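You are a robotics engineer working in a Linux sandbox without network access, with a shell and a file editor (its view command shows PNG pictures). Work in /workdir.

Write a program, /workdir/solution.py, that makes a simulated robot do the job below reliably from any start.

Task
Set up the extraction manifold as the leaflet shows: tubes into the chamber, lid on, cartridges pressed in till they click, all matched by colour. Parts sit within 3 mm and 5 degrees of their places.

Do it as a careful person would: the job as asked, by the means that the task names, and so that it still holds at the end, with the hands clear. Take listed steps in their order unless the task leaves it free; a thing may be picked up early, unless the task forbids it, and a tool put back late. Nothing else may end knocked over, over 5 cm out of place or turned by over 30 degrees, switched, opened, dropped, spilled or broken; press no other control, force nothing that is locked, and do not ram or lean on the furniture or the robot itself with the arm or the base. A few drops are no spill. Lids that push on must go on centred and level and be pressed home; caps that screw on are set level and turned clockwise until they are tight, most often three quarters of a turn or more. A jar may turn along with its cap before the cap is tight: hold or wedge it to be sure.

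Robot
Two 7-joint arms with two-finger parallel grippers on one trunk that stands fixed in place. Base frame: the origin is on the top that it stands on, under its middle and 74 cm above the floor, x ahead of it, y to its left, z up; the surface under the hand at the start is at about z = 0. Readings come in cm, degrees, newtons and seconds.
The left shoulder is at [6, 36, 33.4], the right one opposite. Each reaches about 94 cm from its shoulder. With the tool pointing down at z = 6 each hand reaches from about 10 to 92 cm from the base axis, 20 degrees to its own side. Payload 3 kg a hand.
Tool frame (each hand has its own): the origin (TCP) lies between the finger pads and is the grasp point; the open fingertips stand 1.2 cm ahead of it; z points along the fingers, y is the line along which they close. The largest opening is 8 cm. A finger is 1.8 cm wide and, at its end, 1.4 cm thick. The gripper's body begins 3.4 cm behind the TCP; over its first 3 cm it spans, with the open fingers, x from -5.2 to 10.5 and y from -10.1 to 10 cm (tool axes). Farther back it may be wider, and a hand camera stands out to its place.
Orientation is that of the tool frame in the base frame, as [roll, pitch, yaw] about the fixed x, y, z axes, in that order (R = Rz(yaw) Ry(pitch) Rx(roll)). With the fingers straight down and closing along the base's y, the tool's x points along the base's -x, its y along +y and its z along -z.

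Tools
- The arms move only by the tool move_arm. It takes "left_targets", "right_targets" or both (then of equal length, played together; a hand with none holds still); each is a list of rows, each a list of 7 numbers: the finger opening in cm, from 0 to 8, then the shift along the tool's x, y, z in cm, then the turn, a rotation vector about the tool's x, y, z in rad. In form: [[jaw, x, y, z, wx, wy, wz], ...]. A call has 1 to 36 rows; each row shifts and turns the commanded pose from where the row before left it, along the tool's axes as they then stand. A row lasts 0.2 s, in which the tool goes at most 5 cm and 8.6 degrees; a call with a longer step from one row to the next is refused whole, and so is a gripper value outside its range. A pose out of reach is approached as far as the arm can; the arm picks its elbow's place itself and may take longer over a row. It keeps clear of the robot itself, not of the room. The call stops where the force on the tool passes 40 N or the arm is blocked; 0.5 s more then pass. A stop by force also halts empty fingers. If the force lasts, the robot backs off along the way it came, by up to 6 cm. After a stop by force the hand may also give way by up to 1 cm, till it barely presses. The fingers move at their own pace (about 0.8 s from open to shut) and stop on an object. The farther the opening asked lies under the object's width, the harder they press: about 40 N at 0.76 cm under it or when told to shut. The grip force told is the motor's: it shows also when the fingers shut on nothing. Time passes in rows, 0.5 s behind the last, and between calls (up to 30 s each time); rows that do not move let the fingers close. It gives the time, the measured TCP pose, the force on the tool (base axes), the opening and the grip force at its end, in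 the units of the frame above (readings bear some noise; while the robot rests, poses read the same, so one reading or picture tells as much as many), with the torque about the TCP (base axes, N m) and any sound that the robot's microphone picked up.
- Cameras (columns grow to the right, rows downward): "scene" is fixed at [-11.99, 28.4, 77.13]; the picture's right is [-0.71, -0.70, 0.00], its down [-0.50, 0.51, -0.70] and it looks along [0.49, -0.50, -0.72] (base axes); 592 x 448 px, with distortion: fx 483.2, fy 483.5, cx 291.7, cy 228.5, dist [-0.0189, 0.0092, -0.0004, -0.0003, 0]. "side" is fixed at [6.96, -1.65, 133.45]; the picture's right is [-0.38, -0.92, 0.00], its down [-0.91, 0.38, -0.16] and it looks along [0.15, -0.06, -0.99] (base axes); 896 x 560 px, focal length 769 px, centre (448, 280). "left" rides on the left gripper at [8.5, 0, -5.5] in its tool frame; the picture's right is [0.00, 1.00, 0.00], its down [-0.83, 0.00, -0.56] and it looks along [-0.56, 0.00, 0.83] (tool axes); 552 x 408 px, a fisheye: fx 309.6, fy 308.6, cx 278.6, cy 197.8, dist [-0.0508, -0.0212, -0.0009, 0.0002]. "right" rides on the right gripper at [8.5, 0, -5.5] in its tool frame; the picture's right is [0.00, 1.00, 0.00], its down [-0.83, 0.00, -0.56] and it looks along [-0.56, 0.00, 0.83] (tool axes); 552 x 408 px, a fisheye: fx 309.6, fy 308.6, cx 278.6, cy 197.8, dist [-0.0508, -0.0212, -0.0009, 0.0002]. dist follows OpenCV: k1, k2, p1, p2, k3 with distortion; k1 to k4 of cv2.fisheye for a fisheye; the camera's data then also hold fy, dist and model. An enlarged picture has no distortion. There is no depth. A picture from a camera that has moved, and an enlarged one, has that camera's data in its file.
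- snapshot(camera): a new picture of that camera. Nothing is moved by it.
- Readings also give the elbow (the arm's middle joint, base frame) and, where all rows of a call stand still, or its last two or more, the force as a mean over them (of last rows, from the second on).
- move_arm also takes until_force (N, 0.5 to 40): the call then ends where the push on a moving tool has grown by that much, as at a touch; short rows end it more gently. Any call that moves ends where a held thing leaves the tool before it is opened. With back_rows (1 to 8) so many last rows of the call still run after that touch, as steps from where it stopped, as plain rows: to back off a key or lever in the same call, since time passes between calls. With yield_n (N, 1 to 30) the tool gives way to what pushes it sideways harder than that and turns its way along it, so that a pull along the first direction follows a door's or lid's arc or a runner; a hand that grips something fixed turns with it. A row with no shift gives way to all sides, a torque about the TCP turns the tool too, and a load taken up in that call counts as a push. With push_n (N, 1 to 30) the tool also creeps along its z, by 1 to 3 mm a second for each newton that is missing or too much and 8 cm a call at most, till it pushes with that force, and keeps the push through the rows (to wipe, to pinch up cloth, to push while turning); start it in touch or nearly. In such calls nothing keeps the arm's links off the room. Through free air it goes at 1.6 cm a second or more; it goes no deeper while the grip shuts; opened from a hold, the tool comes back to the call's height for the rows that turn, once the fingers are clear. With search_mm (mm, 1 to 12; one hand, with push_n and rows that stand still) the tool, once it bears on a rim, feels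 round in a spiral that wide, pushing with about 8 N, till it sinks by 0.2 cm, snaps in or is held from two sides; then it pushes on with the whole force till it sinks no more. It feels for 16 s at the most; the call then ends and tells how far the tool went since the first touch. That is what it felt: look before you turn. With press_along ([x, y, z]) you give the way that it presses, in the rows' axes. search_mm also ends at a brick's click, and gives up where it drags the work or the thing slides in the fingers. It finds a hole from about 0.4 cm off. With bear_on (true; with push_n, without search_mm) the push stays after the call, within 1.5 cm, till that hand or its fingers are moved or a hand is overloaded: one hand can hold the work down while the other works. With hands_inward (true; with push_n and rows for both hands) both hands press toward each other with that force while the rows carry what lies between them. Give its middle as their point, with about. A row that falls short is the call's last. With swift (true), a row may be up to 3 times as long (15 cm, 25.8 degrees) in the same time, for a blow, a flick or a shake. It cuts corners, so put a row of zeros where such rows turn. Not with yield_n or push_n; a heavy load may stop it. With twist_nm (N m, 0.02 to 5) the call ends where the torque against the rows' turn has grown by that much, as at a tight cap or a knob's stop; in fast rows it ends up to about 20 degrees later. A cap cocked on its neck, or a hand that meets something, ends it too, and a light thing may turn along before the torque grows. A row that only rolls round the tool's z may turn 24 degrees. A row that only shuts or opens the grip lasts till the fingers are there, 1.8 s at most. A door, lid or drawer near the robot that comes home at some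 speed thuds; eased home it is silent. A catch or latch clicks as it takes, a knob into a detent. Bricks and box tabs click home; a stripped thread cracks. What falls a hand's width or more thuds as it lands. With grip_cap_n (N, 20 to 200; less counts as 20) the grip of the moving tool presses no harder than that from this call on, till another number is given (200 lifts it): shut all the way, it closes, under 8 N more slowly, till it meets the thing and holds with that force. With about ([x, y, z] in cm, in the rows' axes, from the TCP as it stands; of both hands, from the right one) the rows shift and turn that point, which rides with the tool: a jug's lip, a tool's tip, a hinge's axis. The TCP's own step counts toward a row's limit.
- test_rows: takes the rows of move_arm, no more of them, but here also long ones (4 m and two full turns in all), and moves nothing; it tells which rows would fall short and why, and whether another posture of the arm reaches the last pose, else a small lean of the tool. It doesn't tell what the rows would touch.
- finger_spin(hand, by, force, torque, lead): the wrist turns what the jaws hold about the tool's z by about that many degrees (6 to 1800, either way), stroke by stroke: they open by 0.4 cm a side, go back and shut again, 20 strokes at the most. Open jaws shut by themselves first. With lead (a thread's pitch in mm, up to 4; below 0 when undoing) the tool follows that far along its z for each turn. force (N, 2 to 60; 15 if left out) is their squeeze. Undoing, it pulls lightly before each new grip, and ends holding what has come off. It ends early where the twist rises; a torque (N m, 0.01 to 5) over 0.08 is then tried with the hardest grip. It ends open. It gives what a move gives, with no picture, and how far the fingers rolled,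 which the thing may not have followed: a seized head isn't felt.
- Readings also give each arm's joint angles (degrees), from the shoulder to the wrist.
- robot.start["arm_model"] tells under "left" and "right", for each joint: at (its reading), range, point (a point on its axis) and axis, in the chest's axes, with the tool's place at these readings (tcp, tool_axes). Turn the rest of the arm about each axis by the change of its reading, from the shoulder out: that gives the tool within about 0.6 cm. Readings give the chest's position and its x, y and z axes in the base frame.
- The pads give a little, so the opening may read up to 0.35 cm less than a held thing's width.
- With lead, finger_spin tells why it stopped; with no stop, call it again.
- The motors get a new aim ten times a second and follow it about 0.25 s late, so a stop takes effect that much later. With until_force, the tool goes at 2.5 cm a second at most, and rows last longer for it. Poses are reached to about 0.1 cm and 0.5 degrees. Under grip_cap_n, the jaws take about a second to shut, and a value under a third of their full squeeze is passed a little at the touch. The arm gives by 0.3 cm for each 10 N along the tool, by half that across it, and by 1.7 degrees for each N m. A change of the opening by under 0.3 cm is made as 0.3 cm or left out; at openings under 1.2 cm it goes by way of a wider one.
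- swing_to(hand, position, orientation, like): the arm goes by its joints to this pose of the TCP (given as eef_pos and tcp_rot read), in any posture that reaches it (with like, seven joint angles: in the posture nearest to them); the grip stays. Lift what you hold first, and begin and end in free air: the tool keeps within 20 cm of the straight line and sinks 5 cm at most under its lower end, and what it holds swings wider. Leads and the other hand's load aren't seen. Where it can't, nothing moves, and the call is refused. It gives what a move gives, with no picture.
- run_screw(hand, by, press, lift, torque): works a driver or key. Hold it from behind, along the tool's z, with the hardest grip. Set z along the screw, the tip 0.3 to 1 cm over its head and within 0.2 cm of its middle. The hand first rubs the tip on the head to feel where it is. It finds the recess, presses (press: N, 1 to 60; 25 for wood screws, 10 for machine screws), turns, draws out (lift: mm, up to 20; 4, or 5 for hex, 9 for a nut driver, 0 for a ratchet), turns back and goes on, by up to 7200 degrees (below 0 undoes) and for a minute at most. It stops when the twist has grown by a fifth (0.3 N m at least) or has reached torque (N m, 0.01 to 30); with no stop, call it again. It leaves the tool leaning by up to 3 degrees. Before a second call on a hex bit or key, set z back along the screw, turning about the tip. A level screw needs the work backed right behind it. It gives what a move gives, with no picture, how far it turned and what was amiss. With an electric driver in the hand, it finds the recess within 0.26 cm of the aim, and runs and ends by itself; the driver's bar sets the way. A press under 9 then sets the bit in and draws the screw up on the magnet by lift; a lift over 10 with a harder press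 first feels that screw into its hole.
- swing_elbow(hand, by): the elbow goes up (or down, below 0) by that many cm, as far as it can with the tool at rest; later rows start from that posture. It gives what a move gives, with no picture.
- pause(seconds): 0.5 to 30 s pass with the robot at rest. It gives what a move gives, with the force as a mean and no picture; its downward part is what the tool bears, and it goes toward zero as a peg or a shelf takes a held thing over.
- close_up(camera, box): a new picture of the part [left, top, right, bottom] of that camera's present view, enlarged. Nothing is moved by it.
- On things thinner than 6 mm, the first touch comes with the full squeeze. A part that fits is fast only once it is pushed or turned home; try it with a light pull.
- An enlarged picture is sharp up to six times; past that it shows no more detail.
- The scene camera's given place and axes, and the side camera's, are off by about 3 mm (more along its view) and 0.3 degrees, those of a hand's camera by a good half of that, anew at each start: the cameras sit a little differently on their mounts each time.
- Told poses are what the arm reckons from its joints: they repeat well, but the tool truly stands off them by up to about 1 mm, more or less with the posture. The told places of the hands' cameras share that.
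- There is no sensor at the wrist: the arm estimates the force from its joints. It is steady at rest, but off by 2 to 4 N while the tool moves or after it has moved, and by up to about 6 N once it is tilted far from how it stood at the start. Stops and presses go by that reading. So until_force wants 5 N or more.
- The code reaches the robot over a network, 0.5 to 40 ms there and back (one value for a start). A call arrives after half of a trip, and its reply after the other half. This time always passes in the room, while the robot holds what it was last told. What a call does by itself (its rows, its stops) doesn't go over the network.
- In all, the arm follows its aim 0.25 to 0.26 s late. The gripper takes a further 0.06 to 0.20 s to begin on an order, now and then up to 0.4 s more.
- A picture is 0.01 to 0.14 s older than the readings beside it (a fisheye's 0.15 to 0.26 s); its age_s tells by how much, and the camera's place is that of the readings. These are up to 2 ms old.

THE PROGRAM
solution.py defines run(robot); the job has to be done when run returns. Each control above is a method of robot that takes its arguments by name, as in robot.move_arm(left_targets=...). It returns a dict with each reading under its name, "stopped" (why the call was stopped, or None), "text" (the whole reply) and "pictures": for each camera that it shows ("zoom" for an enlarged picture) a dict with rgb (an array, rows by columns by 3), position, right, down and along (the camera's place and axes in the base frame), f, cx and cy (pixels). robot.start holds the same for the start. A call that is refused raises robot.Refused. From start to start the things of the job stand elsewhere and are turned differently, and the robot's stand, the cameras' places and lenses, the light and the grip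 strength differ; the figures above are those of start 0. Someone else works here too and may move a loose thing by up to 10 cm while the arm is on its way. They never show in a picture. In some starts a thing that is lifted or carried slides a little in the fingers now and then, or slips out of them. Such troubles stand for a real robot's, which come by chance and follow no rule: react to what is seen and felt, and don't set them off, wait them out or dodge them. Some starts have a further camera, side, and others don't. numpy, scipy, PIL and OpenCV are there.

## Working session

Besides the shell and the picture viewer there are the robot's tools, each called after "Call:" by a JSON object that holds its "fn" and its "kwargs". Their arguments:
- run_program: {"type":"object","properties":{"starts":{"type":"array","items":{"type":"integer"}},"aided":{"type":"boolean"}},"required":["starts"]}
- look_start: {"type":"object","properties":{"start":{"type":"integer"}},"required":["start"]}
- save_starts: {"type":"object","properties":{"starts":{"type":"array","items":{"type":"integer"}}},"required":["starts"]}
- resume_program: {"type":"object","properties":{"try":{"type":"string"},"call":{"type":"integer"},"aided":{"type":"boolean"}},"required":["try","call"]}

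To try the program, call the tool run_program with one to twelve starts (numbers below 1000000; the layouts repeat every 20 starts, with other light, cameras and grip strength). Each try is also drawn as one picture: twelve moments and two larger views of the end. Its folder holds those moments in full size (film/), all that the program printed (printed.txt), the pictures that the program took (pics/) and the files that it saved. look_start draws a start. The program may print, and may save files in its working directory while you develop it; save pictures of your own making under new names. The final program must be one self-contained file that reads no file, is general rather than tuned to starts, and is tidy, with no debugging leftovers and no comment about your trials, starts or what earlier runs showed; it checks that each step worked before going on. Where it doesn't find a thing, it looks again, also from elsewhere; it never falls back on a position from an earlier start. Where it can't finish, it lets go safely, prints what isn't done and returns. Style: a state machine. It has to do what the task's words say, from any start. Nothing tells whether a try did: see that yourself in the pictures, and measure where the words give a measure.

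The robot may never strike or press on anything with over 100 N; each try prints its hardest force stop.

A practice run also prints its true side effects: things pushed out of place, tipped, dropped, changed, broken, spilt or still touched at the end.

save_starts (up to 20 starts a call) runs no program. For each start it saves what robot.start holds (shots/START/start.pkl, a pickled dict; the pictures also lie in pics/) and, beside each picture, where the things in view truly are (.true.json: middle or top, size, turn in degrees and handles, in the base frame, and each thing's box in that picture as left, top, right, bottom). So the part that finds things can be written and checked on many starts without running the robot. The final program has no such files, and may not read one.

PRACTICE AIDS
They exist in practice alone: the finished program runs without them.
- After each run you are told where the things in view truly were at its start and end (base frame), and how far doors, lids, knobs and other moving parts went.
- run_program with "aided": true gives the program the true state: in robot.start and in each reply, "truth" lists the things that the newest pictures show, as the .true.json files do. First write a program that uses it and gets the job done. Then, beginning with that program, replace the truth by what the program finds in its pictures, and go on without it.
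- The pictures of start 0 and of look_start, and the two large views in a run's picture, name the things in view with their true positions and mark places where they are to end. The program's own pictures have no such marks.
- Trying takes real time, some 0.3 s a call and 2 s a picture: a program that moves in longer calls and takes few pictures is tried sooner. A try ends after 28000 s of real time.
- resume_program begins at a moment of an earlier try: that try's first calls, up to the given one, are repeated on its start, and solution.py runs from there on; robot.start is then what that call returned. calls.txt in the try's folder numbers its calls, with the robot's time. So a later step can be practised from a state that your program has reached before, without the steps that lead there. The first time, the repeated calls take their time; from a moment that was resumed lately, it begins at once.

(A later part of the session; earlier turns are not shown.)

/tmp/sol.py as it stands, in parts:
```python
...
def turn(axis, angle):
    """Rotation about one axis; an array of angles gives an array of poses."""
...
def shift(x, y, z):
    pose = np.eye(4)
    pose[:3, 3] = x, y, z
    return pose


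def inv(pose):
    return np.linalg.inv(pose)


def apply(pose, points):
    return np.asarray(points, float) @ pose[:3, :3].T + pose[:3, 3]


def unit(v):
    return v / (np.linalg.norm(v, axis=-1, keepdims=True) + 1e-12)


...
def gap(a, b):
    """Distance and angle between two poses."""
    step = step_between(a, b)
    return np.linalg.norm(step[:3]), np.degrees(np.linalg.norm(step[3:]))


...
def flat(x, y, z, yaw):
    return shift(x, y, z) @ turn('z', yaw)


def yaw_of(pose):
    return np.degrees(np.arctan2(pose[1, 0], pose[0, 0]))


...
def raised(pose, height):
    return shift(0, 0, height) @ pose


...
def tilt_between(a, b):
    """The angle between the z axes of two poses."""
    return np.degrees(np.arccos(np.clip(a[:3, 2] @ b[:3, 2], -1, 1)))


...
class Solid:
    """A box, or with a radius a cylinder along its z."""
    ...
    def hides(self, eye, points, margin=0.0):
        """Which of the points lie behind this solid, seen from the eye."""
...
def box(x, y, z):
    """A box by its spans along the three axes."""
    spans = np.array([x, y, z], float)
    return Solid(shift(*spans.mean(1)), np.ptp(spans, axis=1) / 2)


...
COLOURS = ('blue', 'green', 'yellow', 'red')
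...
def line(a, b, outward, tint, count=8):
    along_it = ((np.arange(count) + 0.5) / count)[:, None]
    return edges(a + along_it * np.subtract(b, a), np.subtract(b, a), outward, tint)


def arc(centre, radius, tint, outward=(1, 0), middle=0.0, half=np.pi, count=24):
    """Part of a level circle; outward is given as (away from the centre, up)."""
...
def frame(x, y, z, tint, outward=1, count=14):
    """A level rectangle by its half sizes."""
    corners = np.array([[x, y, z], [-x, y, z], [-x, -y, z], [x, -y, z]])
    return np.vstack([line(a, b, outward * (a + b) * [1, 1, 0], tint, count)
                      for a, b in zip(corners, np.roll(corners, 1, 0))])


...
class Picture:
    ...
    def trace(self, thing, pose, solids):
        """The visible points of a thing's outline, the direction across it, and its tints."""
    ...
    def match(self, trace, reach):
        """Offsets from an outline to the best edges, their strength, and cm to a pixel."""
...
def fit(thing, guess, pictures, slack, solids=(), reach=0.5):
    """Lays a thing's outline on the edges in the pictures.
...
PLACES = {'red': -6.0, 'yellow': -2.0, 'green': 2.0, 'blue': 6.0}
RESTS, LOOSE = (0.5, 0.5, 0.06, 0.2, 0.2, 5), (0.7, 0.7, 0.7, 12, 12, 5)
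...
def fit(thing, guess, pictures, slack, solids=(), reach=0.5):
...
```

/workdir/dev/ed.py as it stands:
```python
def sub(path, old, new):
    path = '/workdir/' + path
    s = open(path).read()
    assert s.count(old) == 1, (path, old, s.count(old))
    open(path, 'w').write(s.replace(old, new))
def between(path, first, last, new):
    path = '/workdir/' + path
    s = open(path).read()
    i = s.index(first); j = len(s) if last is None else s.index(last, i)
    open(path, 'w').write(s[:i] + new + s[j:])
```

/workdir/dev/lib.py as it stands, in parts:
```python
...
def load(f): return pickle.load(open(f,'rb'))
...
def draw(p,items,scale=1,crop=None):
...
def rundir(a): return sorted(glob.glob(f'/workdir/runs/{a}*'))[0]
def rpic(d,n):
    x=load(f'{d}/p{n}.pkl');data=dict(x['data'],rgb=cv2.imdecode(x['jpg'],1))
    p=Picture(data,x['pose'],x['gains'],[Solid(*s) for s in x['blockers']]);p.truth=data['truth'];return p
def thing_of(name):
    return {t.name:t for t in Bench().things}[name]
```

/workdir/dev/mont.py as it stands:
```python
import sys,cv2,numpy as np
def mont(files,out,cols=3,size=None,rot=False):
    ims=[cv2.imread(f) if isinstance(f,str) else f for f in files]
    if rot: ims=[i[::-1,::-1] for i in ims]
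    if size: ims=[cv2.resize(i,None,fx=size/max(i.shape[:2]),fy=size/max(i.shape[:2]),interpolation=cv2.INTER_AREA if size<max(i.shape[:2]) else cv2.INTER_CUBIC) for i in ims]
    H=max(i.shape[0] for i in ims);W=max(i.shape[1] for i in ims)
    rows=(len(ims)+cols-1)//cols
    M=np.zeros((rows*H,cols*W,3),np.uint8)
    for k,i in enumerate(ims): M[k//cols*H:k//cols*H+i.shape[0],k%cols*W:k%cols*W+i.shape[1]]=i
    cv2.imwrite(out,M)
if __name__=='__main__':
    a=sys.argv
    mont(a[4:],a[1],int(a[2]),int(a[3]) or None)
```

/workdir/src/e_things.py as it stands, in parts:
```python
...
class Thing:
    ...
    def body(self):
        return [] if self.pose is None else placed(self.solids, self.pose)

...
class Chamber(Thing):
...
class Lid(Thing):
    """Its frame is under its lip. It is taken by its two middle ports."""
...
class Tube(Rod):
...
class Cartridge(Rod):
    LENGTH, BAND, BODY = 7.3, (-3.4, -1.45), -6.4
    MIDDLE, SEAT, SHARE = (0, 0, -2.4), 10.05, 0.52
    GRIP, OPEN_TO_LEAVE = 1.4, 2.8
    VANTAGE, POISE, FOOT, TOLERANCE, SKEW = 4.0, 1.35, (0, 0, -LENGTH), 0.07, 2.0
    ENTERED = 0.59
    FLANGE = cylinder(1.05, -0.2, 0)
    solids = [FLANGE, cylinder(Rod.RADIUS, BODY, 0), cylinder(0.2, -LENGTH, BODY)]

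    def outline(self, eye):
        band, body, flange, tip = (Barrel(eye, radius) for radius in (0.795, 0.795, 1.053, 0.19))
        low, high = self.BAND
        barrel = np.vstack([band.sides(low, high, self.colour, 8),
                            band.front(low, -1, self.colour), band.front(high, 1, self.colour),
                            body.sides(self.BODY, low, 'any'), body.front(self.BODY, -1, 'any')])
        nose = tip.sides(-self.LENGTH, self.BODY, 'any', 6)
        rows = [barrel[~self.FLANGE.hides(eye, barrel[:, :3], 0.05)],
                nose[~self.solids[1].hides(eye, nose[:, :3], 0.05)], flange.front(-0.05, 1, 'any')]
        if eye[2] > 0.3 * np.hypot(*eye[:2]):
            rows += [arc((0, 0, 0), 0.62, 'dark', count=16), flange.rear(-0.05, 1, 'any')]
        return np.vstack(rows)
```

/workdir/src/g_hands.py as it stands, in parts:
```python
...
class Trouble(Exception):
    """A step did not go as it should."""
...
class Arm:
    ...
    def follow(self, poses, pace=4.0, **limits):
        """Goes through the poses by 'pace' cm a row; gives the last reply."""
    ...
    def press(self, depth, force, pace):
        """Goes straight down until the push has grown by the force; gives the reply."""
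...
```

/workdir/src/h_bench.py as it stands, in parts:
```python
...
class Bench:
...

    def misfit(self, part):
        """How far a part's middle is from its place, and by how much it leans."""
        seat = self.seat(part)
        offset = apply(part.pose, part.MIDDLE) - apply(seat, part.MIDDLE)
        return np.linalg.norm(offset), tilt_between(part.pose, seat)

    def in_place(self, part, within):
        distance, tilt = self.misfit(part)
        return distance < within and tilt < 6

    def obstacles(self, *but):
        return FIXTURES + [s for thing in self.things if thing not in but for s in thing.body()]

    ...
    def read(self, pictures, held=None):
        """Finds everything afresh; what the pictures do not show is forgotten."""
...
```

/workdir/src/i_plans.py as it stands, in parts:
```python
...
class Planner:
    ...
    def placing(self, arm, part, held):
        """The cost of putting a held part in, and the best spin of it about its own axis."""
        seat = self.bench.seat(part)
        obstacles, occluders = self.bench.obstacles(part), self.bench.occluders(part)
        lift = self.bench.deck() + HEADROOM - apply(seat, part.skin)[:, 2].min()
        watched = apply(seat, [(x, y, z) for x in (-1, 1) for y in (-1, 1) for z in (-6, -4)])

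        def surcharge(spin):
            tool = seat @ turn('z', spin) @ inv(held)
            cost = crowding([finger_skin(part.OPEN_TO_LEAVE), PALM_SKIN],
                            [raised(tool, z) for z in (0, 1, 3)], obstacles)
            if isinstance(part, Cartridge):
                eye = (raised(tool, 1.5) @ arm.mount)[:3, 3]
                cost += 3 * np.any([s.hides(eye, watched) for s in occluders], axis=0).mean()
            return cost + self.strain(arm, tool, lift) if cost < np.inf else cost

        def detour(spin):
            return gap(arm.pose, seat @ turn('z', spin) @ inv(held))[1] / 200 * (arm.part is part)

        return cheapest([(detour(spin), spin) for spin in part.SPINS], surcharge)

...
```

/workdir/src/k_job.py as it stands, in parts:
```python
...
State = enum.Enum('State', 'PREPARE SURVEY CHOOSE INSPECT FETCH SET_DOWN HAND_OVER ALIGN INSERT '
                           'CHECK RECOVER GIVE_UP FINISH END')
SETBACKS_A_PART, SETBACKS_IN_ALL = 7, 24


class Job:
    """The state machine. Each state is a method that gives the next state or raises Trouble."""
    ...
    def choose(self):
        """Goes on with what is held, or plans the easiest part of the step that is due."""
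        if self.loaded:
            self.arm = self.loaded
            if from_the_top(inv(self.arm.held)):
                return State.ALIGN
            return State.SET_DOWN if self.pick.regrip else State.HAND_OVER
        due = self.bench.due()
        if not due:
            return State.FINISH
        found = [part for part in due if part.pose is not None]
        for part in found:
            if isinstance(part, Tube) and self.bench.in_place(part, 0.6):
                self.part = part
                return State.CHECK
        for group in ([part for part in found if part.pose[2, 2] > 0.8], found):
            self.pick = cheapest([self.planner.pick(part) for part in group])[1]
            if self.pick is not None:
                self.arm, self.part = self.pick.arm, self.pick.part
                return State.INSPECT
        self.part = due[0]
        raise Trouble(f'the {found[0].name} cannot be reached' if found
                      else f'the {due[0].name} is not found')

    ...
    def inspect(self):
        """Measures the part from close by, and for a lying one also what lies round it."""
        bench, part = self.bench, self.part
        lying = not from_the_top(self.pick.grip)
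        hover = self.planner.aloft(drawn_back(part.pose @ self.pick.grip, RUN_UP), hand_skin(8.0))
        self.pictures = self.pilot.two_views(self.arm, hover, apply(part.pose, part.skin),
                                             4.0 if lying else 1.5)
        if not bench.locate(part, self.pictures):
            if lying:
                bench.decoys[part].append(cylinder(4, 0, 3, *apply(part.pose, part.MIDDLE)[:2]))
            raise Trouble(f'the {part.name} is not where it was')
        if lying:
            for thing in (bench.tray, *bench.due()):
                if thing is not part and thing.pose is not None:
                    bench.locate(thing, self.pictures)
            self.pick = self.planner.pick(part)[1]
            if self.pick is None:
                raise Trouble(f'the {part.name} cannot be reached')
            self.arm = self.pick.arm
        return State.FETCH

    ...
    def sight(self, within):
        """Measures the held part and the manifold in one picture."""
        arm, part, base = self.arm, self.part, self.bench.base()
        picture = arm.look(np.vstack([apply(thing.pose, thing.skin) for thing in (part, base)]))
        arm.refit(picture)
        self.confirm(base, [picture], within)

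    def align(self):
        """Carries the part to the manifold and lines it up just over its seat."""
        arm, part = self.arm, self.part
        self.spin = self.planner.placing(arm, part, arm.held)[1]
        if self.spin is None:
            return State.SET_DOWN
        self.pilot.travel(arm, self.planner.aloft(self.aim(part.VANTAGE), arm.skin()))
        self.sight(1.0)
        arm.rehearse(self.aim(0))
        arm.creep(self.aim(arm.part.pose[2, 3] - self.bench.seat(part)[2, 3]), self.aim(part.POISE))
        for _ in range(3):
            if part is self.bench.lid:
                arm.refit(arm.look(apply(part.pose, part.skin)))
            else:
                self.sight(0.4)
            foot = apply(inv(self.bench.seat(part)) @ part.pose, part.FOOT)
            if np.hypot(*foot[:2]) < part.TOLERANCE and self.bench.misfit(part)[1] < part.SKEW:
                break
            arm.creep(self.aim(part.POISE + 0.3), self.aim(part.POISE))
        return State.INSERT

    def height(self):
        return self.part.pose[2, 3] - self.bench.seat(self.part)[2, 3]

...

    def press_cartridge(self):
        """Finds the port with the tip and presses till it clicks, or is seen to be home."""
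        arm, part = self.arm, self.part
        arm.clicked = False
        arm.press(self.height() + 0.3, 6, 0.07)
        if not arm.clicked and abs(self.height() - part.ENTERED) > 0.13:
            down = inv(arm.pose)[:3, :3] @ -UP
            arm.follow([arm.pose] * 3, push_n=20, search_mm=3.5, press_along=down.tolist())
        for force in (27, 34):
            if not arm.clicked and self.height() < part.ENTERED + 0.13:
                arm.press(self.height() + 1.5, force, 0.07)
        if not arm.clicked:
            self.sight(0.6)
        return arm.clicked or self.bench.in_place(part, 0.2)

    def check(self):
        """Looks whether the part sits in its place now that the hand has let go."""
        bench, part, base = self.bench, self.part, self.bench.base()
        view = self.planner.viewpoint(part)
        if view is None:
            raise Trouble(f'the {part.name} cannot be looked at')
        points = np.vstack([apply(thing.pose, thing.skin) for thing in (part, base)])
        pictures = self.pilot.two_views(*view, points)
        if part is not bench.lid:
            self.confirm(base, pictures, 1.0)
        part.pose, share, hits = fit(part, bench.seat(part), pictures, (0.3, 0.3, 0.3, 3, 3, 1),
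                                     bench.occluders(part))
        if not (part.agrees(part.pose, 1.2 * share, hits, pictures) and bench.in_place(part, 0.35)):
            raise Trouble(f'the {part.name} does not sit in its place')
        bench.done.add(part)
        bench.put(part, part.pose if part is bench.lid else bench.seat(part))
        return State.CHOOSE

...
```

Call:
{"fn": "resume_program", "kwargs": {"try": "021_start11", "call": 245, "aided": true}}

```text
start 11: the program ran to its end; ended at 387 s after 9 calls; force stops 0; side effects: sm cartridge blue is still touched; picture: runs/023_start11/film.png
truly, at the start (base frame, cm): manifold chamber middle [22.5, -8.8, 4.8], turned -160.0 degrees; collection tube middle [23.4, 17.9, 4.6], turned -94.0 degrees; collection tube middle [23.2, 13.5, 4.6], turned -94.0 degrees; collection tube middle [22.9, 9.2, 4.6], turned -94.0 degrees; collection tube middle [22.6, 4.8, 4.6], turned -94.0 degrees; manifold lid middle [24.9, -37.9, 2.6], turned -99.0 degrees; extraction cartridge middle [32.7, -32.5, 4.7], turned -99.0 degrees; extraction cartridge middle [32.0, -36.8, 4.7], turned -99.0 degrees; extraction cartridge middle [31.3, -41.1, 4.7], turned -99.0 degrees; extraction cartridge middle [30.6, -45.5, 4.7], turned -99.0 degrees; manifold leaflet middle [57.7, -16.1, 13.3], turned -90.0 degrees; cartridge holder middle [26.5, -38.1, 1.0], turned -99.0 degrees; lens wipe box middle [59.0, -61.0, 3.5], turned -97.0 degrees
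truly, at the end (base frame, cm): manifold chamber middle [22.5, -8.8, 4.8], turned -160.0 degrees; manifold lid middle [24.0, -8.2, 10.8], turned -160.0 degrees; extraction cartridge middle [18.4, -10.4, 15.4], turned -92.0 degrees; extraction cartridge middle [32.0, -36.8, 4.7], turned -99.0 degrees; extraction cartridge middle [31.3, -41.1, 4.7], turned -99.0 degrees; extraction cartridge middle [30.6, -45.5, 4.7], turned -99.0 degrees; collection tube holder middle [23.0, 11.3, 1.7], turned -93.0 degrees; cartridge holder middle [26.5, -38.1, 1.0], turned -99.0 degrees; manifold leaflet middle [57.7, -16.1, 13.3], turned -90.0 degrees
```

```bash
cd /workdir && cat runs/023_start11/log.txt | cut -c1-200
```

```text
start [('manifold lid', [24.1, -8.2, 10.8], 0), ('extraction cartridge', [18.4, -10.3, 16.7], 1)]
6 aim +0.25 +0.03 from +0.23 +0.04 to +0.24 +0.04 z -0.43 True [1.6, 0.5, -0.5] None t372
30 aim +0.25 +0.03 from +0.24 +0.04 to +0.32 -0.01 z -0.47 True [0.0, 0.8, -0.5] None t377
 [('manifold lid', [24.1, -8.2, 10.8], 0), ('extraction cartridge', [18.5, -10.5, 16.3], 1)]
6 aim +0.15 +0.03 from +0.05 +0.06 to +0.09 +0.02 z -0.75 True [2.4, -0.2, -0.4] None t381
30 aim +0.15 +0.03 from +0.09 +0.02 to +0.18 +0.02 z -1.40 True [3.9, 0.3, -0.4] snap t387
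 [('manifold lid', [24.0, -8.2, 10.8], 0), ('extraction cartridge', [18.4, -10.4, 15.4], 2)]
```

```bash
cd /workdir && python3 - <<'EOF'
exec(open('dev/ed.py').read())
between('src/h_bench.py', '    def misfit(self, part):', '    def obstacles(', '''    def in_place(self, part, within=0.35):
        """Whether a part is at its seat; a cartridge is judged by its tip, which snaps in."""
        seat = self.seat(part)
        point, tilt = (part.FOOT, 20) if isinstance(part, Cartridge) else (part.MIDDLE, 6)
        distance = np.linalg.norm(apply(part.pose, point) - apply(seat, point))
        return distance < within and tilt_between(part.pose, seat) < tilt

''')
sub('src/k_job.py', '''            if isinstance(part, Tube) and self.bench.in_place(part, 0.6):
''', '''            if self.bench.in_place(part):
''')
sub('src/k_job.py', '''            raise Trouble(f'the {part.name} is not where it was')
        if lying:
''', '''            raise Trouble(f'the {part.name} is not where it was')
        if bench.in_place(part):
            return State.CHECK
        if lying:
''')
sub('src/k_job.py', '''            foot = apply(inv(self.bench.seat(part)) @ part.pose, part.FOOT)
            if np.hypot(*foot[:2]) < part.TOLERANCE and self.bench.misfit(part)[1] < part.SKEW:
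''', '''            seat = self.bench.seat(part)
            foot = apply(inv(seat) @ part.pose, part.FOOT)
            if np.hypot(*foot[:2]) < part.TOLERANCE and tilt_between(part.pose, seat) < part.SKEW:
''')
between('src/k_job.py', '    def press_cartridge(self):', '    def check(self):', '''    def press_cartridge(self):
        """Presses the tip on the port, and round about it, till it clicks or is seen home."""
        arm, centre = self.arm, self.arm.pose
        arm.clicked = False
        for x, y in PROBES:
            if x or y:
                lifted, beside = raised(arm.pose, 0.25), centre @ shift(x, y, 0)
                beside[2, 3] = lifted[2, 3]
                arm.follow([lifted, beside, beside], 0.5)
            arm.press(self.height() + 0.3, 6, 0.07)
            if not arm.clicked and 0.35 < self.height() < 1.15:
                arm.press(self.height() + 1.5, self.part.PUSH, 0.07)
            if arm.clicked:
                return True
            if not 0.35 < self.height() < 1.15:
                break
        self.sight(0.6)
        return self.bench.in_place(self.part, 0.25)

''')
sub('src/k_job.py', "bench.in_place(part, 0.35)):", "bench.in_place(part)):")
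sub('src/k_job.py', "SETBACKS_A_PART, SETBACKS_IN_ALL = 7, 24\n", """SETBACKS_A_PART, SETBACKS_IN_ALL = 7, 24
PROBES = [(0, 0), (0.18, 0), (-0.18, 0), (0, 0.17), (0, -0.17), (0.24, 0.17), (-0.24, -0.17),
          (0.24, -0.17), (-0.24, 0.17), (0.36, 0), (-0.36, 0)]
""")
sub('src/e_things.py', "    ENTERED = 0.59\n", "    PUSH = 32\n")
EOF
grep -n "misfit" src/*.py dev/*.py; grep -n "read \[" -A14 runs/021_start6/log.txt | cut -c1-170 | tail -62
```

```text
21:  read [9, 12, 15, 18, 24, 27, 30, 33] 107s
22-     chamber [31.20 -2.44 -0.02|z 0.001 0.001 1.00|yaw 124.2]
23-     leaflet [43.33 2.27 0.00|z 0.000 0.000 1.00|yaw 3.0]
24-     tray [26.05 -25.49 -0.06|z -0.001 0.001 1.00|yaw -90.3]
25-     tube holder [31.27 25.64 -0.10|z 0.000 -0.003 1.00|yaw 102.8]
26-     blue tube [31.76 23.55 8.30|z 0.014 0.007 1.00|yaw -0.0]
27-     green tube [29.76 32.10 8.31|z -0.010 0.011 1.00|yaw 0.0]
28-     yellow tube [32.79 19.27 8.27|z 0.011 0.005 1.00|yaw -0.0]
29-     red tube [30.73 27.84 8.28|z -0.010 0.011 1.00|yaw 0.0]
30-     lid [23.95 -25.60 0.77|z 0.015 0.003 1.00|yaw -88.2]
31-     blue cartridge [31.27 -18.92 8.30|z -0.014 0.002 1.00|yaw 0.0]
32-     green cartridge [30.10 -20.95 2.41|z -0.949 0.188 0.26|yaw 164.5]
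33-     yellow cartridge [32.69 -31.71 1.88|z -0.473 -0.857 0.21|yaw -111.9]
34-     red cartridge [29.65 -34.43 1.82|z -0.690 0.703 0.17|yaw 126.7]
35-== CHOOSE  #33 real 139
```

```bash
cd /workdir && python3 dev/sum.py 021_start6; tail -42 runs/021_start6/log.txt | cut -c1-200; tail -12 runs/021_start6/printed.txt | cut -c1-200
```

```text
## 021_start6
PREPARE SURVEY 
 yt#33: i SWING [short L42 0.5/0] (r t-10 d0.4 o3.2) f a n h-0.01 c 
 gt#68: i (r t0 d0.4 o3.2) f a n h-0.08 c 
 bt#101: i (r t0 d0.4 o3.2) f a n h-0.01 c 
 rt#137: i (r t0 d0.4 o3.2) f a n h-0.08 c 
 l#171: i (l t0 d-4.0 o6.6) f [STOP L242] 
   L243 !! TROUBLE fetch the lid slipped out of the fingers
    RECOVER SURVEY [short L257 0.5/0]
 low: SUR.pads=0.96/115@0 INS.tube=0.7/82@11 FET.tube=0.68/123@13 ALI.tube=0.76/37@5 ALI.cham=0.64/96@35 CHE.cham=0.6/221@29 CHE.tube=0.54/79@19 INS.lid=0.93/245@40 FET.lid=0.93/370@42 | 191 real 424
  pick lid left tilt 0 depth -4.0 open 6.6 regrip False [24.01 -25.59 4.74|z -0.015 -0.003 -1.00|yaw 1.8]
== INSPECT lid #171 real 397
   #172 t287 r  n36  [ 53.33 -34.01  46.1 ] F [0.0, 0.1, -1.9] w 8.0 q[18,-20,-13,122,-5,72,-54]  
   #173 t292 r  n20  [ 41.07 -52.45  63.81] F [0.6, -0.2, -0.2] w 8.0 q[-4,-31,-13,105,-8,96,8]  
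  POSTURE want [-25. -30.   0. 105.   0.  95.   0.] got [ -4. -31. -13. 105.  -8.  96.   8.] [40.96 -52.30 63.95|z 0.157 -0.073 -0.98|yaw 155.0] off 0.2/0
   #174 t299 l  n36  [ 24.23 -30.55  14.8 ] F [0.2, -1.9, 0.3] w 8.0 q[43,44,38,92,-31,55,-86]  
  POSTURE want [  70.   37.    5.   93.   -3.   50. -102.] got [ 43.  44.  38.  92. -31.  55. -86.] [24.24 -30.58 14.84|z -0.015 -0.003 -1.00|yaw 1.8] off 0.0/0
   #177 t302 l  n3  [ 23.91 -20.66  14.82] F [0.3, -1.7, -0.1] w 8.0   
  POSTURE want [  67.   22.    5.  118.   -2.   40. -105.] got [ 29.  31.  45. 116. -29.  45. -87.] [23.93 -20.58 14.81|z -0.015 -0.003 -1.00|yaw 1.8] off 0.1/0
  fit40 lid p[176, 179] share 0.93 hits 245 moved 0.09/0.3 [24.03 -25.57 0.75|z 0.001 0.001 1.00|yaw -88.0] ERR [-0.07  0.03 -0.05] tilt 0.1/0
  pick lid left tilt 0 depth -4.0 open 6.6 regrip False [24.03 -25.57 4.72|z -0.001 -0.001 -1.00|yaw 2.0]
== FETCH lid #179 real 410
   #180 t304 l  n2  [ 24.09 -25.57  12.84] F [0.4, -0.3, -0.3] w 6.59   
  POSTURE want [  69.   31.    5.  107.   -4.   42. -102.] got [ 37.  39.  40. 105. -33.  49. -84.] [24.03 -25.56 12.81|z -0.001 -0.001 -1.00|yaw 2.0] off 0.1/1
   #182 t306 l  n10 {'until_force': 9} [ 23.94 -25.61   8.29] F [-0.2, -2.9, 1.5] w 6.59   
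  fit41 lid p[184] share 0.95 hits 125 moved 0.05/0.1 [24.05 -25.56 0.76|z 0.001 0.001 1.00|yaw -88.0] ERR [-0.05  0.04 -0.04] tilt 0.1/0
  fit42 lid p[176, 179, 184] share 0.93 hits 370 moved 0.06/0.1 [24.03 -25.57 0.75|z 0.001 0.001 1.00|yaw -88.0] ERR [-0.07  0.03 -0.05] tilt 0.1/0
   #185 t310 l  n9 {'until_force': 9} [ 24.05 -25.6    4.67] F [1.2, -2.0, 2.4] w 6.59   
   #186 t311 l  n1 {'grip_cap_n': 20} [ 24.05 -25.61   4.67] F [1.3, -2.3, 2.4] w 5.38   
   #187 t312 l  n1 {'grip_cap_n': 200} [ 24.05 -25.61   4.67] F [1.2, -1.9, 2.5] w 5.38   
   #188 t314 l  n5  [ 24.08 -25.62   7.63] F [0.6, -2.1, 1.7] w 0.0  stopped in row 5 (left hand): the held thing left the tool; the commanded pose is now the measured one 
!! TROUBLE fetch the lid slipped out of the fingers
== RECOVER lid #188 real 419
   #189 t315 l  n4  [ 24.07 -25.59  11.19] F [1.1, -2.8, 1.3] w 0.0   
   #190 t316 l  n2  [ 24.1  -25.54  12.77] F [1.4, -1.5, -0.1] w 0.0   
   #191 t324 l  n36  [40.87 52.19 64.  ] F [1.3, -0.9, 0.4] w 0.0 q[-15,-30,-6,105,-4,95,4]  
== SURVEY lid #191 real 424
   #192 t327 r  n15  [ 23.96 -45.96  38.02] F [0.7, 2.0, -0.6] w 8.0 q[12,-79,-25,160,-24,97,-62]  
  POSTURE want [ -9. -72. -13. 162. -13.  90. -78.] got [ 12. -79. -25. 160. -24.  97. -62.] [24.00 -46.00 38.00|z 0.000 0.000 -1.00|yaw -115.0] off 0.1/0
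   #195 t331 r  n10  [ 24.02 -26.    37.98] F [0.7, 0.2, -0.8] w 8.0 q[27,-70,2,162,1,88,-38]  
   #198 t334 r  n6  [23.98 -5.97 38.03] F [0.2, 0.8, -1.8] w 8.0   
  POSTURE want [ 57. -38.   2. 147.   1.  71.  -7.] got [ 34. -41.  21. 146.  14.  73. -19.] [24.00 -6.00 38.00|z 0.000 0.000 -1.00|yaw -115.0] off 0.0/0
   #201 t337 r  n7  [23.99 14.05 38.  ] F [-0.5, 0.1, -0.8] w 8.0   
  POSTURE want [ 67.  -5.   3. 117.   0.  68.   5.] got [ 32.  -6.  37. 117.   4.  68.   2.] [24.00 14.00 38.00|z 0.000 0.000 -1.00|yaw -115.0] off 0.1/0
   #204 t344 r  n28  [ 40.77 -52.18  64.38] F [-1.0, 1.2, -0.1] w 8.0 q[-9,-31,-9,104,-6,96,6]  
  POSTURE want [-25. -30.   0. 105.   0.  95.   0.] got [ -9. -31.  -9. 104.  -6.  96.   6.] [40.96 -52.30 63.95|z 0.157 -0.073 -0.98|yaw 155.0] off 0.5/0
   #205 t347 l  n15  [24.06 46.06 37.92] F [-0.2, -2.2, 1.8] w 8.0 q[4,-76,-21,161,-21,93,-68]  
   #208 t351 l  n10  [23.94 26.01 38.01] F [0.7, -1.0, 2.3] w 8.0 q[20,-71,7,162,6,88,-43]  
   #211 t354 l  n7  [24.02  5.98 38.07] F [0.9, -0.1, 0.3] w 8.0   
  POSTURE want [ 55. -38.   3. 147.   2.  71.  -8.] got [ 24. -43.  29. 146.  20.  75. -25.] [24.00 6.00 38.00|z 0.000 -0.000 -1.00|yaw 115.0] off 0.1/0
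   #214 t357 l  n8  [ 23.95 -14.03  37.95] F [1.6, -2.8, 1.0] w 8.0 q[19,-7,50,117,6,68,1]  
  POSTURE want [ 67.  -5.   3. 117.   0.  68.   5.] got [ 19.  -7.  50. 117.   6.  68.   1.] [24.00 -14.00 38.00|z 0.000 -0.000 -1.00|yaw 115.0] off 0.1/0
    if not self.locate(thing, pictures, afresh=True):
           ~~~~~~~~~~~^^^^^^^^^^^^^^^^^^^^^^^^^^^^^^
  File "solution.py", line 1118, in locate
    self.put(thing, pose)
    ~~~~~~~~^^^^^^^^^^^^^
  File "solution.py", line 1129, in put
    part.pose = self.seat(part)
                ~~~~~~~~~^^^^^^
  File "solution.py", line 1059, in seat
    return base.pose @ shift(PLACES[part.colour], 0, part.SEAT)
           ~~~~~~~~~~^~~~~~~~~~~~~~~~~~~~~~~~~~~~~~~~~~~~~~~~~~
ValueError: matmul: Input operand 0 does not have enough dimensions (has 0, gufunc core with signature (n?,k),(k,m?)->(n?,m?) requires 1)
```

```bash
cd /workdir && export OMP_NUM_THREADS=1 OPENBLAS_NUM_THREADS=1 && cat > /tmp/t6.py <<'EOF'
exec(open('/workdir/dev/lib.py').read())
d=rundir('021_start6')
ns=[n for n in range(190,220) if os.path.exists(f'{d}/p{n}.pkl')]
P=[rpic(d,n) for n in ns]
ch=Chamber('c'); T=flat(31.2,-2.4,0,124.2)
tubes=[Tube('t',c) for c in COLOURS]
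for t in tubes: t.pose=T@shift(PLACES[t.colour],0,t.SEAT)
occ=[s for t in tubes for s in t.body()]
pose,share,hits=fit(ch,T,P,RESTS,occ); print(share,hits,pose[:3,3],yaw_of(pose))
ims=[]
for p,n in zip(P,ns):
    r=fit(ch,pose,[p],[.01]*6,occ,reach=.1); print(n,r[1:])
    if r[2]>0:
        p.blockers+=occ; ims.append(draw(p,[(ch,pose)],1,450))
out=np.zeros((900,1350,3),np.uint8)
for i,im in enumerate(ims[:6]): out[i//3*450:,i%3*450:][:450,:450]=im
cv2.imwrite('/tmp/a.png',out)
EOF
python3 /tmp/t6.py
```

```text
0.33015780536443423 452.9765089600038 [31.167 -2.378 -0.089] 123.97314948029661
194 (np.float64(0.4859725164922101), np.float64(72.40990495733931))
197 (np.float64(0.3689386376420281), np.float64(81.16650028124619))
200 (np.float64(0.36074011511233034), np.float64(79.36282532471267))
203 (np.float64(0.3275222235923115), np.float64(45.5255890793313))
207 (np.float64(0.16527769437710813), np.float64(12.726382467037325))
210 (np.float64(0.2690679496642749), np.float64(49.508502738226575))
213 (np.float64(0.279650045122858), np.float64(58.726509475800185))
216 (np.float64(0.3289658817261925), np.float64(57.89799518380988))
```

View /tmp/a.png

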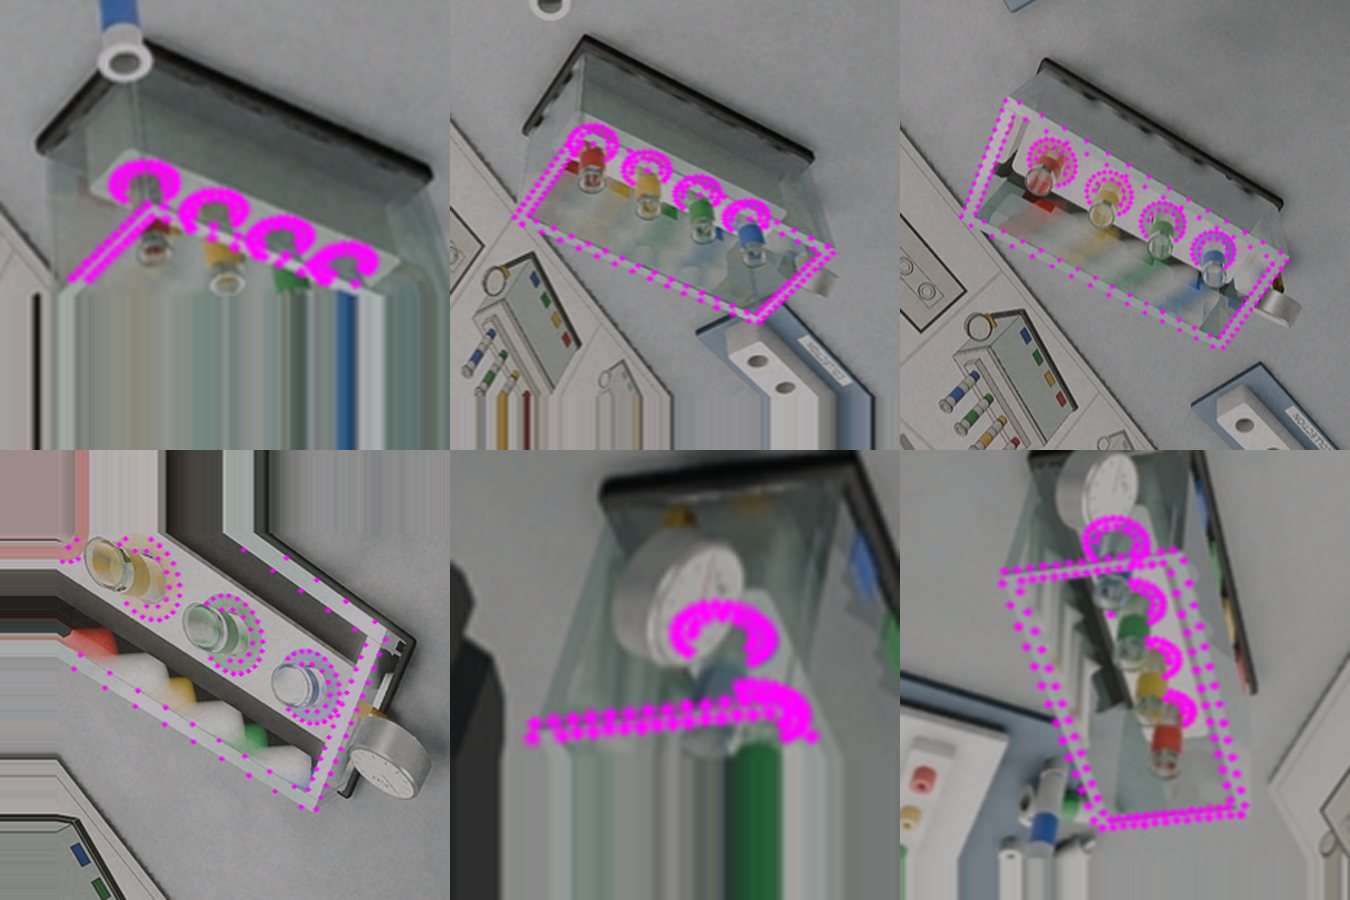

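```bash
cd /workdir && export OMP_NUM_THREADS=1 OPENBLAS_NUM_THREADS=1 && cat > /tmp/t7.py <<'EOF'
exec(open('/workdir/dev/lib.py').read())
# offsets of the base's edges, over many fitted chamber pictures
rows={k:[] for k in ('xb','yb','xt','yt')}
for r in ('021_start6','021_start2','021_start4','021_start7','021_start18','021_start3'):
    d=rundir(r);F=load(d+'/fits.pkl')
    ch=[f for f in F if f['name']=='chamber' and f['result'][1]>.55]
    T=ch[0]['result'][0]
    ns=sorted(set([n for f in ch for n in f['pics']]+[n for n in range(40) if os.path.exists(f'{d}/p{n}.pkl')]))
    for n in ns:
        p=rpic(d,n)
        if np.allclose(p.pose,np.eye(4)): continue
        eye=apply(inv(T),p.eye)
        for ax,h,o in ((0,9.4,4),(1,4.4,9)):
            for s in (1,-1):
                if s*eye[ax]<h+1: continue
                class E:
                    def outline(self,eye):
                        a=np.zeros(3);a[ax]=s*h;b=a.copy();a[1-ax]=-o;b[1-ax]=o;out=np.zeros(3);out[ax]=s
                        return line(a,b,out,'dark',12)
                t=p.trace(E(),T,())
                if len(t[0])<6: continue
                off,st,_,gr=p.match(t,.5)
                e=np.arctan2(eye[2],s*eye[ax]-h)
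                if (st>.9).sum()>5: rows['xy'[ax]+'b'].append((np.degrees(e),np.median(off[st>.9]),np.std(off[st>.9]),gr.mean()))
for k,v in rows.items():
    if not v: continue
    v=np.array(v);e=np.radians(v[:,0]);A=np.c_[np.sin(e),-np.cos(e)]
    g=v[:,2]<.05;x=np.linalg.lstsq(A[g],v[g,1],rcond=None)[0]
    print(k,len(v),g.sum(),'dh,dz',x,'res',np.std(A[g]@x-v[g,1]));print(v[np.argsort(v[:,0])][::max(1,len(v)//12)])
EOF
python3 /tmp/t7.py
```

```text
xb 51 33 dh,dz [-0.044  0.111] res 0.10564599448832615
[[42.965 -0.104  0.015  0.155]
 [54.762  0.273  0.016  0.175]
 [65.145 -0.276  0.006  0.15 ]
 [67.872 -0.103  0.007  0.159]
 [73.07  -0.122  0.006  0.115]
 [74.312  0.161  0.272  0.053]
 [75.622  0.115  0.01   0.127]
 [78.175  0.143  0.071  0.062]
 [80.974  0.048  0.198  0.108]
 [85.159 -0.009  0.005  0.042]
 [85.652  0.004  0.002  0.042]
 [85.934 -0.147  0.072  0.109]
 [86.582  0.117  0.011  0.107]]
yb 115 111 dh,dz [-0.021  0.089] res 0.06497949058755274
[[40.001 -0.247  0.009  0.173]
 [55.422  0.103  0.017  0.169]
 [68.82  -0.123  0.005  0.113]
 [77.953 -0.08   0.004  0.092]
 [78.324  0.019  0.008  0.044]
 [78.543 -0.065  0.006  0.072]
 [78.712 -0.026  0.006  0.072]
 [78.921 -0.018  0.102  0.063]
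 [79.383 -0.061  0.005  0.077]
 [81.099 -0.125  0.007  0.165]
 [82.045 -0.035  0.007  0.073]
 [83.174 -0.019  0.004  0.087]
 [85.193 -0.101  0.009  0.106]]
```

```bash
cd /workdir && export OMP_NUM_THREADS=1 OPENBLAS_NUM_THREADS=1 && python3 - <<'EOF'
exec(open('dev/ed.py').read())
between('src/e_things.py', 'class Chamber(Thing):', 'class Lid(Thing):', '''class Chamber(Thing):
    RACK, RIM, SHARE = 4.62, 9.6, 0.3
    GAUGE = box((9, 13), (-2.4, 2.4), (3, 9))
    opaque = False
    solids = [box((-9, 9), (3.5, 4), (0, RIM)), box((-9, 9), (-4, -3.5), (0, RIM)),
              box((8.5, 9), (-4, 4), (0, RIM)), box((-9, -8.5), (-4, 4), (0, RIM)),
              box((-9.4, 9.4), (-4.4, 4.4), (0, 1)), GAUGE]

    def outline(self, eye):
        foot = frame(9.37, 4.37, 0.08, 'dark', count=20)
        rows = [foot[((eye - foot[:, :3]) * unit(foot[:, 6:9])).sum(1) > 1]]
        for colour, x in PLACES.items():
            rows += [arc((x, 0, self.RACK), 1.475, colour),
                     arc((x, 0, self.RACK), 1.0, colour, (-1, 0), count=12)]
        rows = np.vstack(rows)
        return np.vstack([rows[~self.GAUGE.hides(eye, rows[:, :3])],
                          frame(9.02, 4.02, 9.55, 'mint'), frame(8.38, 3.38, 9.55, 'mint', -1)])


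''')
EOF
python3 /tmp/t6.py; cat > /tmp/t8.py <<'EOF'
exec(open('/workdir/dev/lib.py').read())
ch=Chamber('c');E=[]
for r in ('021_start6','021_start2','021_start4','021_start7','021_start18','021_start3','021_start19'):
    d=rundir(r);F=load(d+'/fits.pkl');out=[]
    for f in [f for f in F if f['name']=='chamber'][::2]:
        P=[rpic(d,n) for n in f['pics']];S=[Solid(*s) for s in f['solids']]
        pose,share,hits=fit(ch,f['guess'],P,f['slack'],S,f['reach'])
        wrong=max(fit(ch,f['guess']@m,P,f['slack'],S,f['reach'])[1] for m in (shift(4,0,0),shift(-2,0,0),shift(0,1.5,0),shift(8,0,0),turn('z',180)))
        E.append(np.r_[apply(inv(f['result'][0]),pose[:3,3]),f['result'][1],share,wrong])
    print(r,np.array(E[-4:]).round(2).tolist())
E=np.array(E);print(E.mean(0),E.std(0),E.min(0),E.max(0))
EOF
python3 /tmp/t8.py
```

```text
0.39457578952829103 600.1497758725307 [31.184 -2.377 -0.094] 124.07236248184476
194 (np.float64(0.5542090787144449), np.float64(104.74551587703009))
197 (np.float64(0.46406596637269115), np.float64(120.6571512568997))
200 (np.float64(0.4059288649041336), np.float64(97.01699871208793))
203 (np.float64(0.3501390135011214), np.float64(50.069878930660366))
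207 (np.float64(0.32546002398326185), np.float64(27.338642014593997))
210 (np.float64(0.32125144236364706), np.float64(61.68027693382024))
213 (np.float64(0.31487602106950513), np.float64(68.64297259315212))
216 (np.float64(0.39777733723378933), np.float64(77.56658076058892))
021_start6 [[-0.0, 0.0, 0.0, 0.67, 0.65, 0.22], [-0.0, -0.0, -0.0, 0.77, 0.74, 0.36], [-0.0, 0.0, 0.0, 0.64, 0.62, 0.25], [-0.0, -0.01, 0.0, 0.62, 0.66, 0.34]]
021_start2 [[0.01, 0.0, 0.0, 0.55, 0.55, 0.41], [-0.0, 0.0, -0.0, 0.63, 0.66, 0.32], [0.0, 0.0, -0.0, 0.96, 0.94, 0.48], [-0.0, -0.0, 0.01, 0.84, 0.83, 0.33]]
021_start4 [[0.0, 0.0, 0.0, 0.81, 0.8, 0.36], [0.0, -0.01, 0.0, 0.67, 0.69, 0.37], [0.0, 0.0, 0.0, 0.86, 0.85, 0.42], [-0.0, 0.01, 0.0, 0.87, 0.89, 0.38]]
021_start7 [[-0.01, 0.0, -0.0, 0.61, 0.6, 0.45], [0.0, 0.01, 0.01, 0.68, 0.7, 0.33], [-0.0, -0.0, 0.0, 0.96, 0.95, 0.52], [-0.0, 0.01, 0.0, 0.94, 0.94, 0.42]]
021_start18 [[0.0, -0.0, 0.0, 0.88, 0.88, 0.45], [0.0, -0.0, 0.01, 0.75, 0.78, 0.39], [0.06, -0.01, -0.02, 0.55, 0.57, 0.49], [0.0, 0.01, 0.01, 0.79, 0.75, 0.31]]
021_start3 [[-0.0, -0.0, -0.0, 0.62, 0.64, 0.28], [0.01, 0.0, 0.0, 0.58, 0.63, 0.46], [0.01, -0.0, -0.01, 0.54, 0.58, 0.4], [0.0, -0.0, -0.0, 0.8, 0.82, 0.34]]
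021_start19 [[-0.02, 0.01, -0.01, 0.6, 0.57, 0.44], [0.0, -0.0, 0.0, 0.59, 0.56, 0.41], [0.0, 0.0, 0.0, 0.81, 0.79, 0.36], [0.01, -0.01, -0.0, 0.63, 0.67, 0.35]]
[ 0.001 -0.001  0.001  0.728  0.732  0.353] [0.009 0.008 0.005 0.108 0.101 0.063] [-0.016 -0.022 -0.021  0.539  0.547  0.224] [0.064 0.016 0.009 0.961 0.946 0.521]
```

```bash
cd /workdir && export OMP_NUM_THREADS=1 OPENBLAS_NUM_THREADS=1 && ls shots | head -30 | tr '\n' ' '; cat > /tmp/t9.py <<'EOF'
exec(open('/workdir/dev/lib.py').read())
import re
for d in sorted(glob.glob('/workdir/runs/019*')+glob.glob('/workdir/runs/021*')):
    ns=sorted(int(re.findall(r'p(\d+)\.pkl',f)[0]) for f in glob.glob(d+'/p*.pkl') if re.findall(r'/p(\d+)\.pkl',f))
    first={};msg=[]
    import json
    s=d.split('start')[1]
    for f in glob.glob(f'/workdir/shots/{s}/pics/*.true.json'):
        j=json.load(open(f)); j=j if isinstance(j,list) else j.get('things',j)
        for x in j:
            first.setdefault(x['name'],x.get('centre',x.get('middle')))
    for n in ns:
        for x in load(f'{d}/p{n}.pkl')['data']['truth'] or []:
            if x['name'] in('collection tube','extraction cartridge','manifold lid'):continue
            c=first.setdefault(x['name'],x['centre'])
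            if np.linalg.norm(np.subtract(c,x['centre']))>.5: msg.append((n,x['name'],c,x['centre']));first[x['name']]=x['centre']
    print(d[-11:],msg)
EOF
python3 /tmp/t9.py
```

```text
0 1 10 11 12 13 14 15 16 17 18 19 2 3 4 5 6 7 8 9 /019_start0 []
019_start10 []
/019_start5 []
/019_start8 []
021_start11 []
021_start18 []
021_start19 []
/021_start2 []
/021_start3 []
/021_start4 []
/021_start6 []
/021_start7 []
```

```bash
cd /workdir && export OMP_NUM_THREADS=1 OPENBLAS_NUM_THREADS=1 && cat > /tmp/t8.py <<'EOF'
exec(open('/workdir/dev/lib.py').read())
rng=np.random.default_rng(0);R=collections.defaultdict(list);W=collections.defaultdict(list)
for r in ('021_start6','021_start2','021_start4','021_start7','021_start18','021_start3','021_start19','019_start0','019_start5'):
    d=rundir(r);F=load(d+'/fits.pkl')
    for f in [f for f in F if f['name'] in('chamber','lid') and f['slack'][0]==.5]:
        th=thing_of(f['name'])
        P=[rpic(d,n) for n in f['pics']];S=[Solid(*s) for s in f['solids']]
        pose,share,hits=fit(th,f['guess'],P,f['slack'],S,f['reach']);R[f['name']].append(share)
        if rng.random()<.5:
          for k in range(3):
            a=rng.uniform(0,6.28) if k else rng.choice([0,np.pi])+rng.normal()*.05;l=rng.uniform(1.5,10)
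            m=flat(l*np.cos(a),l*np.sin(a),0,rng.normal()*5*(k==2))
            q,s,h=fit(th,pose@m,P,f['slack'],S,f['reach'])
            if gap(q,pose)[0]>.5 and h>25: W[f['name'],k].append(s)
for k,v in R.items():print(k,len(v),np.percentile(v,[0,2,10,50]))
for k,v in sorted(W.items()):print(k,len(v),np.percentile(v,[50,90,98,100]))
EOF
python3 /tmp/t8.py
```

```text
chamber 130 [0.547 0.565 0.604 0.742]
lid 147 [0.134 0.857 0.884 0.944]
('chamber', 0) 44 [0.199 0.272 0.337 0.381]
('chamber', 1) 6 [0.104 0.163 0.189 0.196]
('chamber', 2) 11 [0.163 0.22  0.238 0.243]
('lid', 0) 12 [0.345 0.4   0.508 0.538]
('lid', 1) 3 [0.273 0.283 0.285 0.286]
('lid', 2) 2 [0.293 0.45  0.481 0.489]
```

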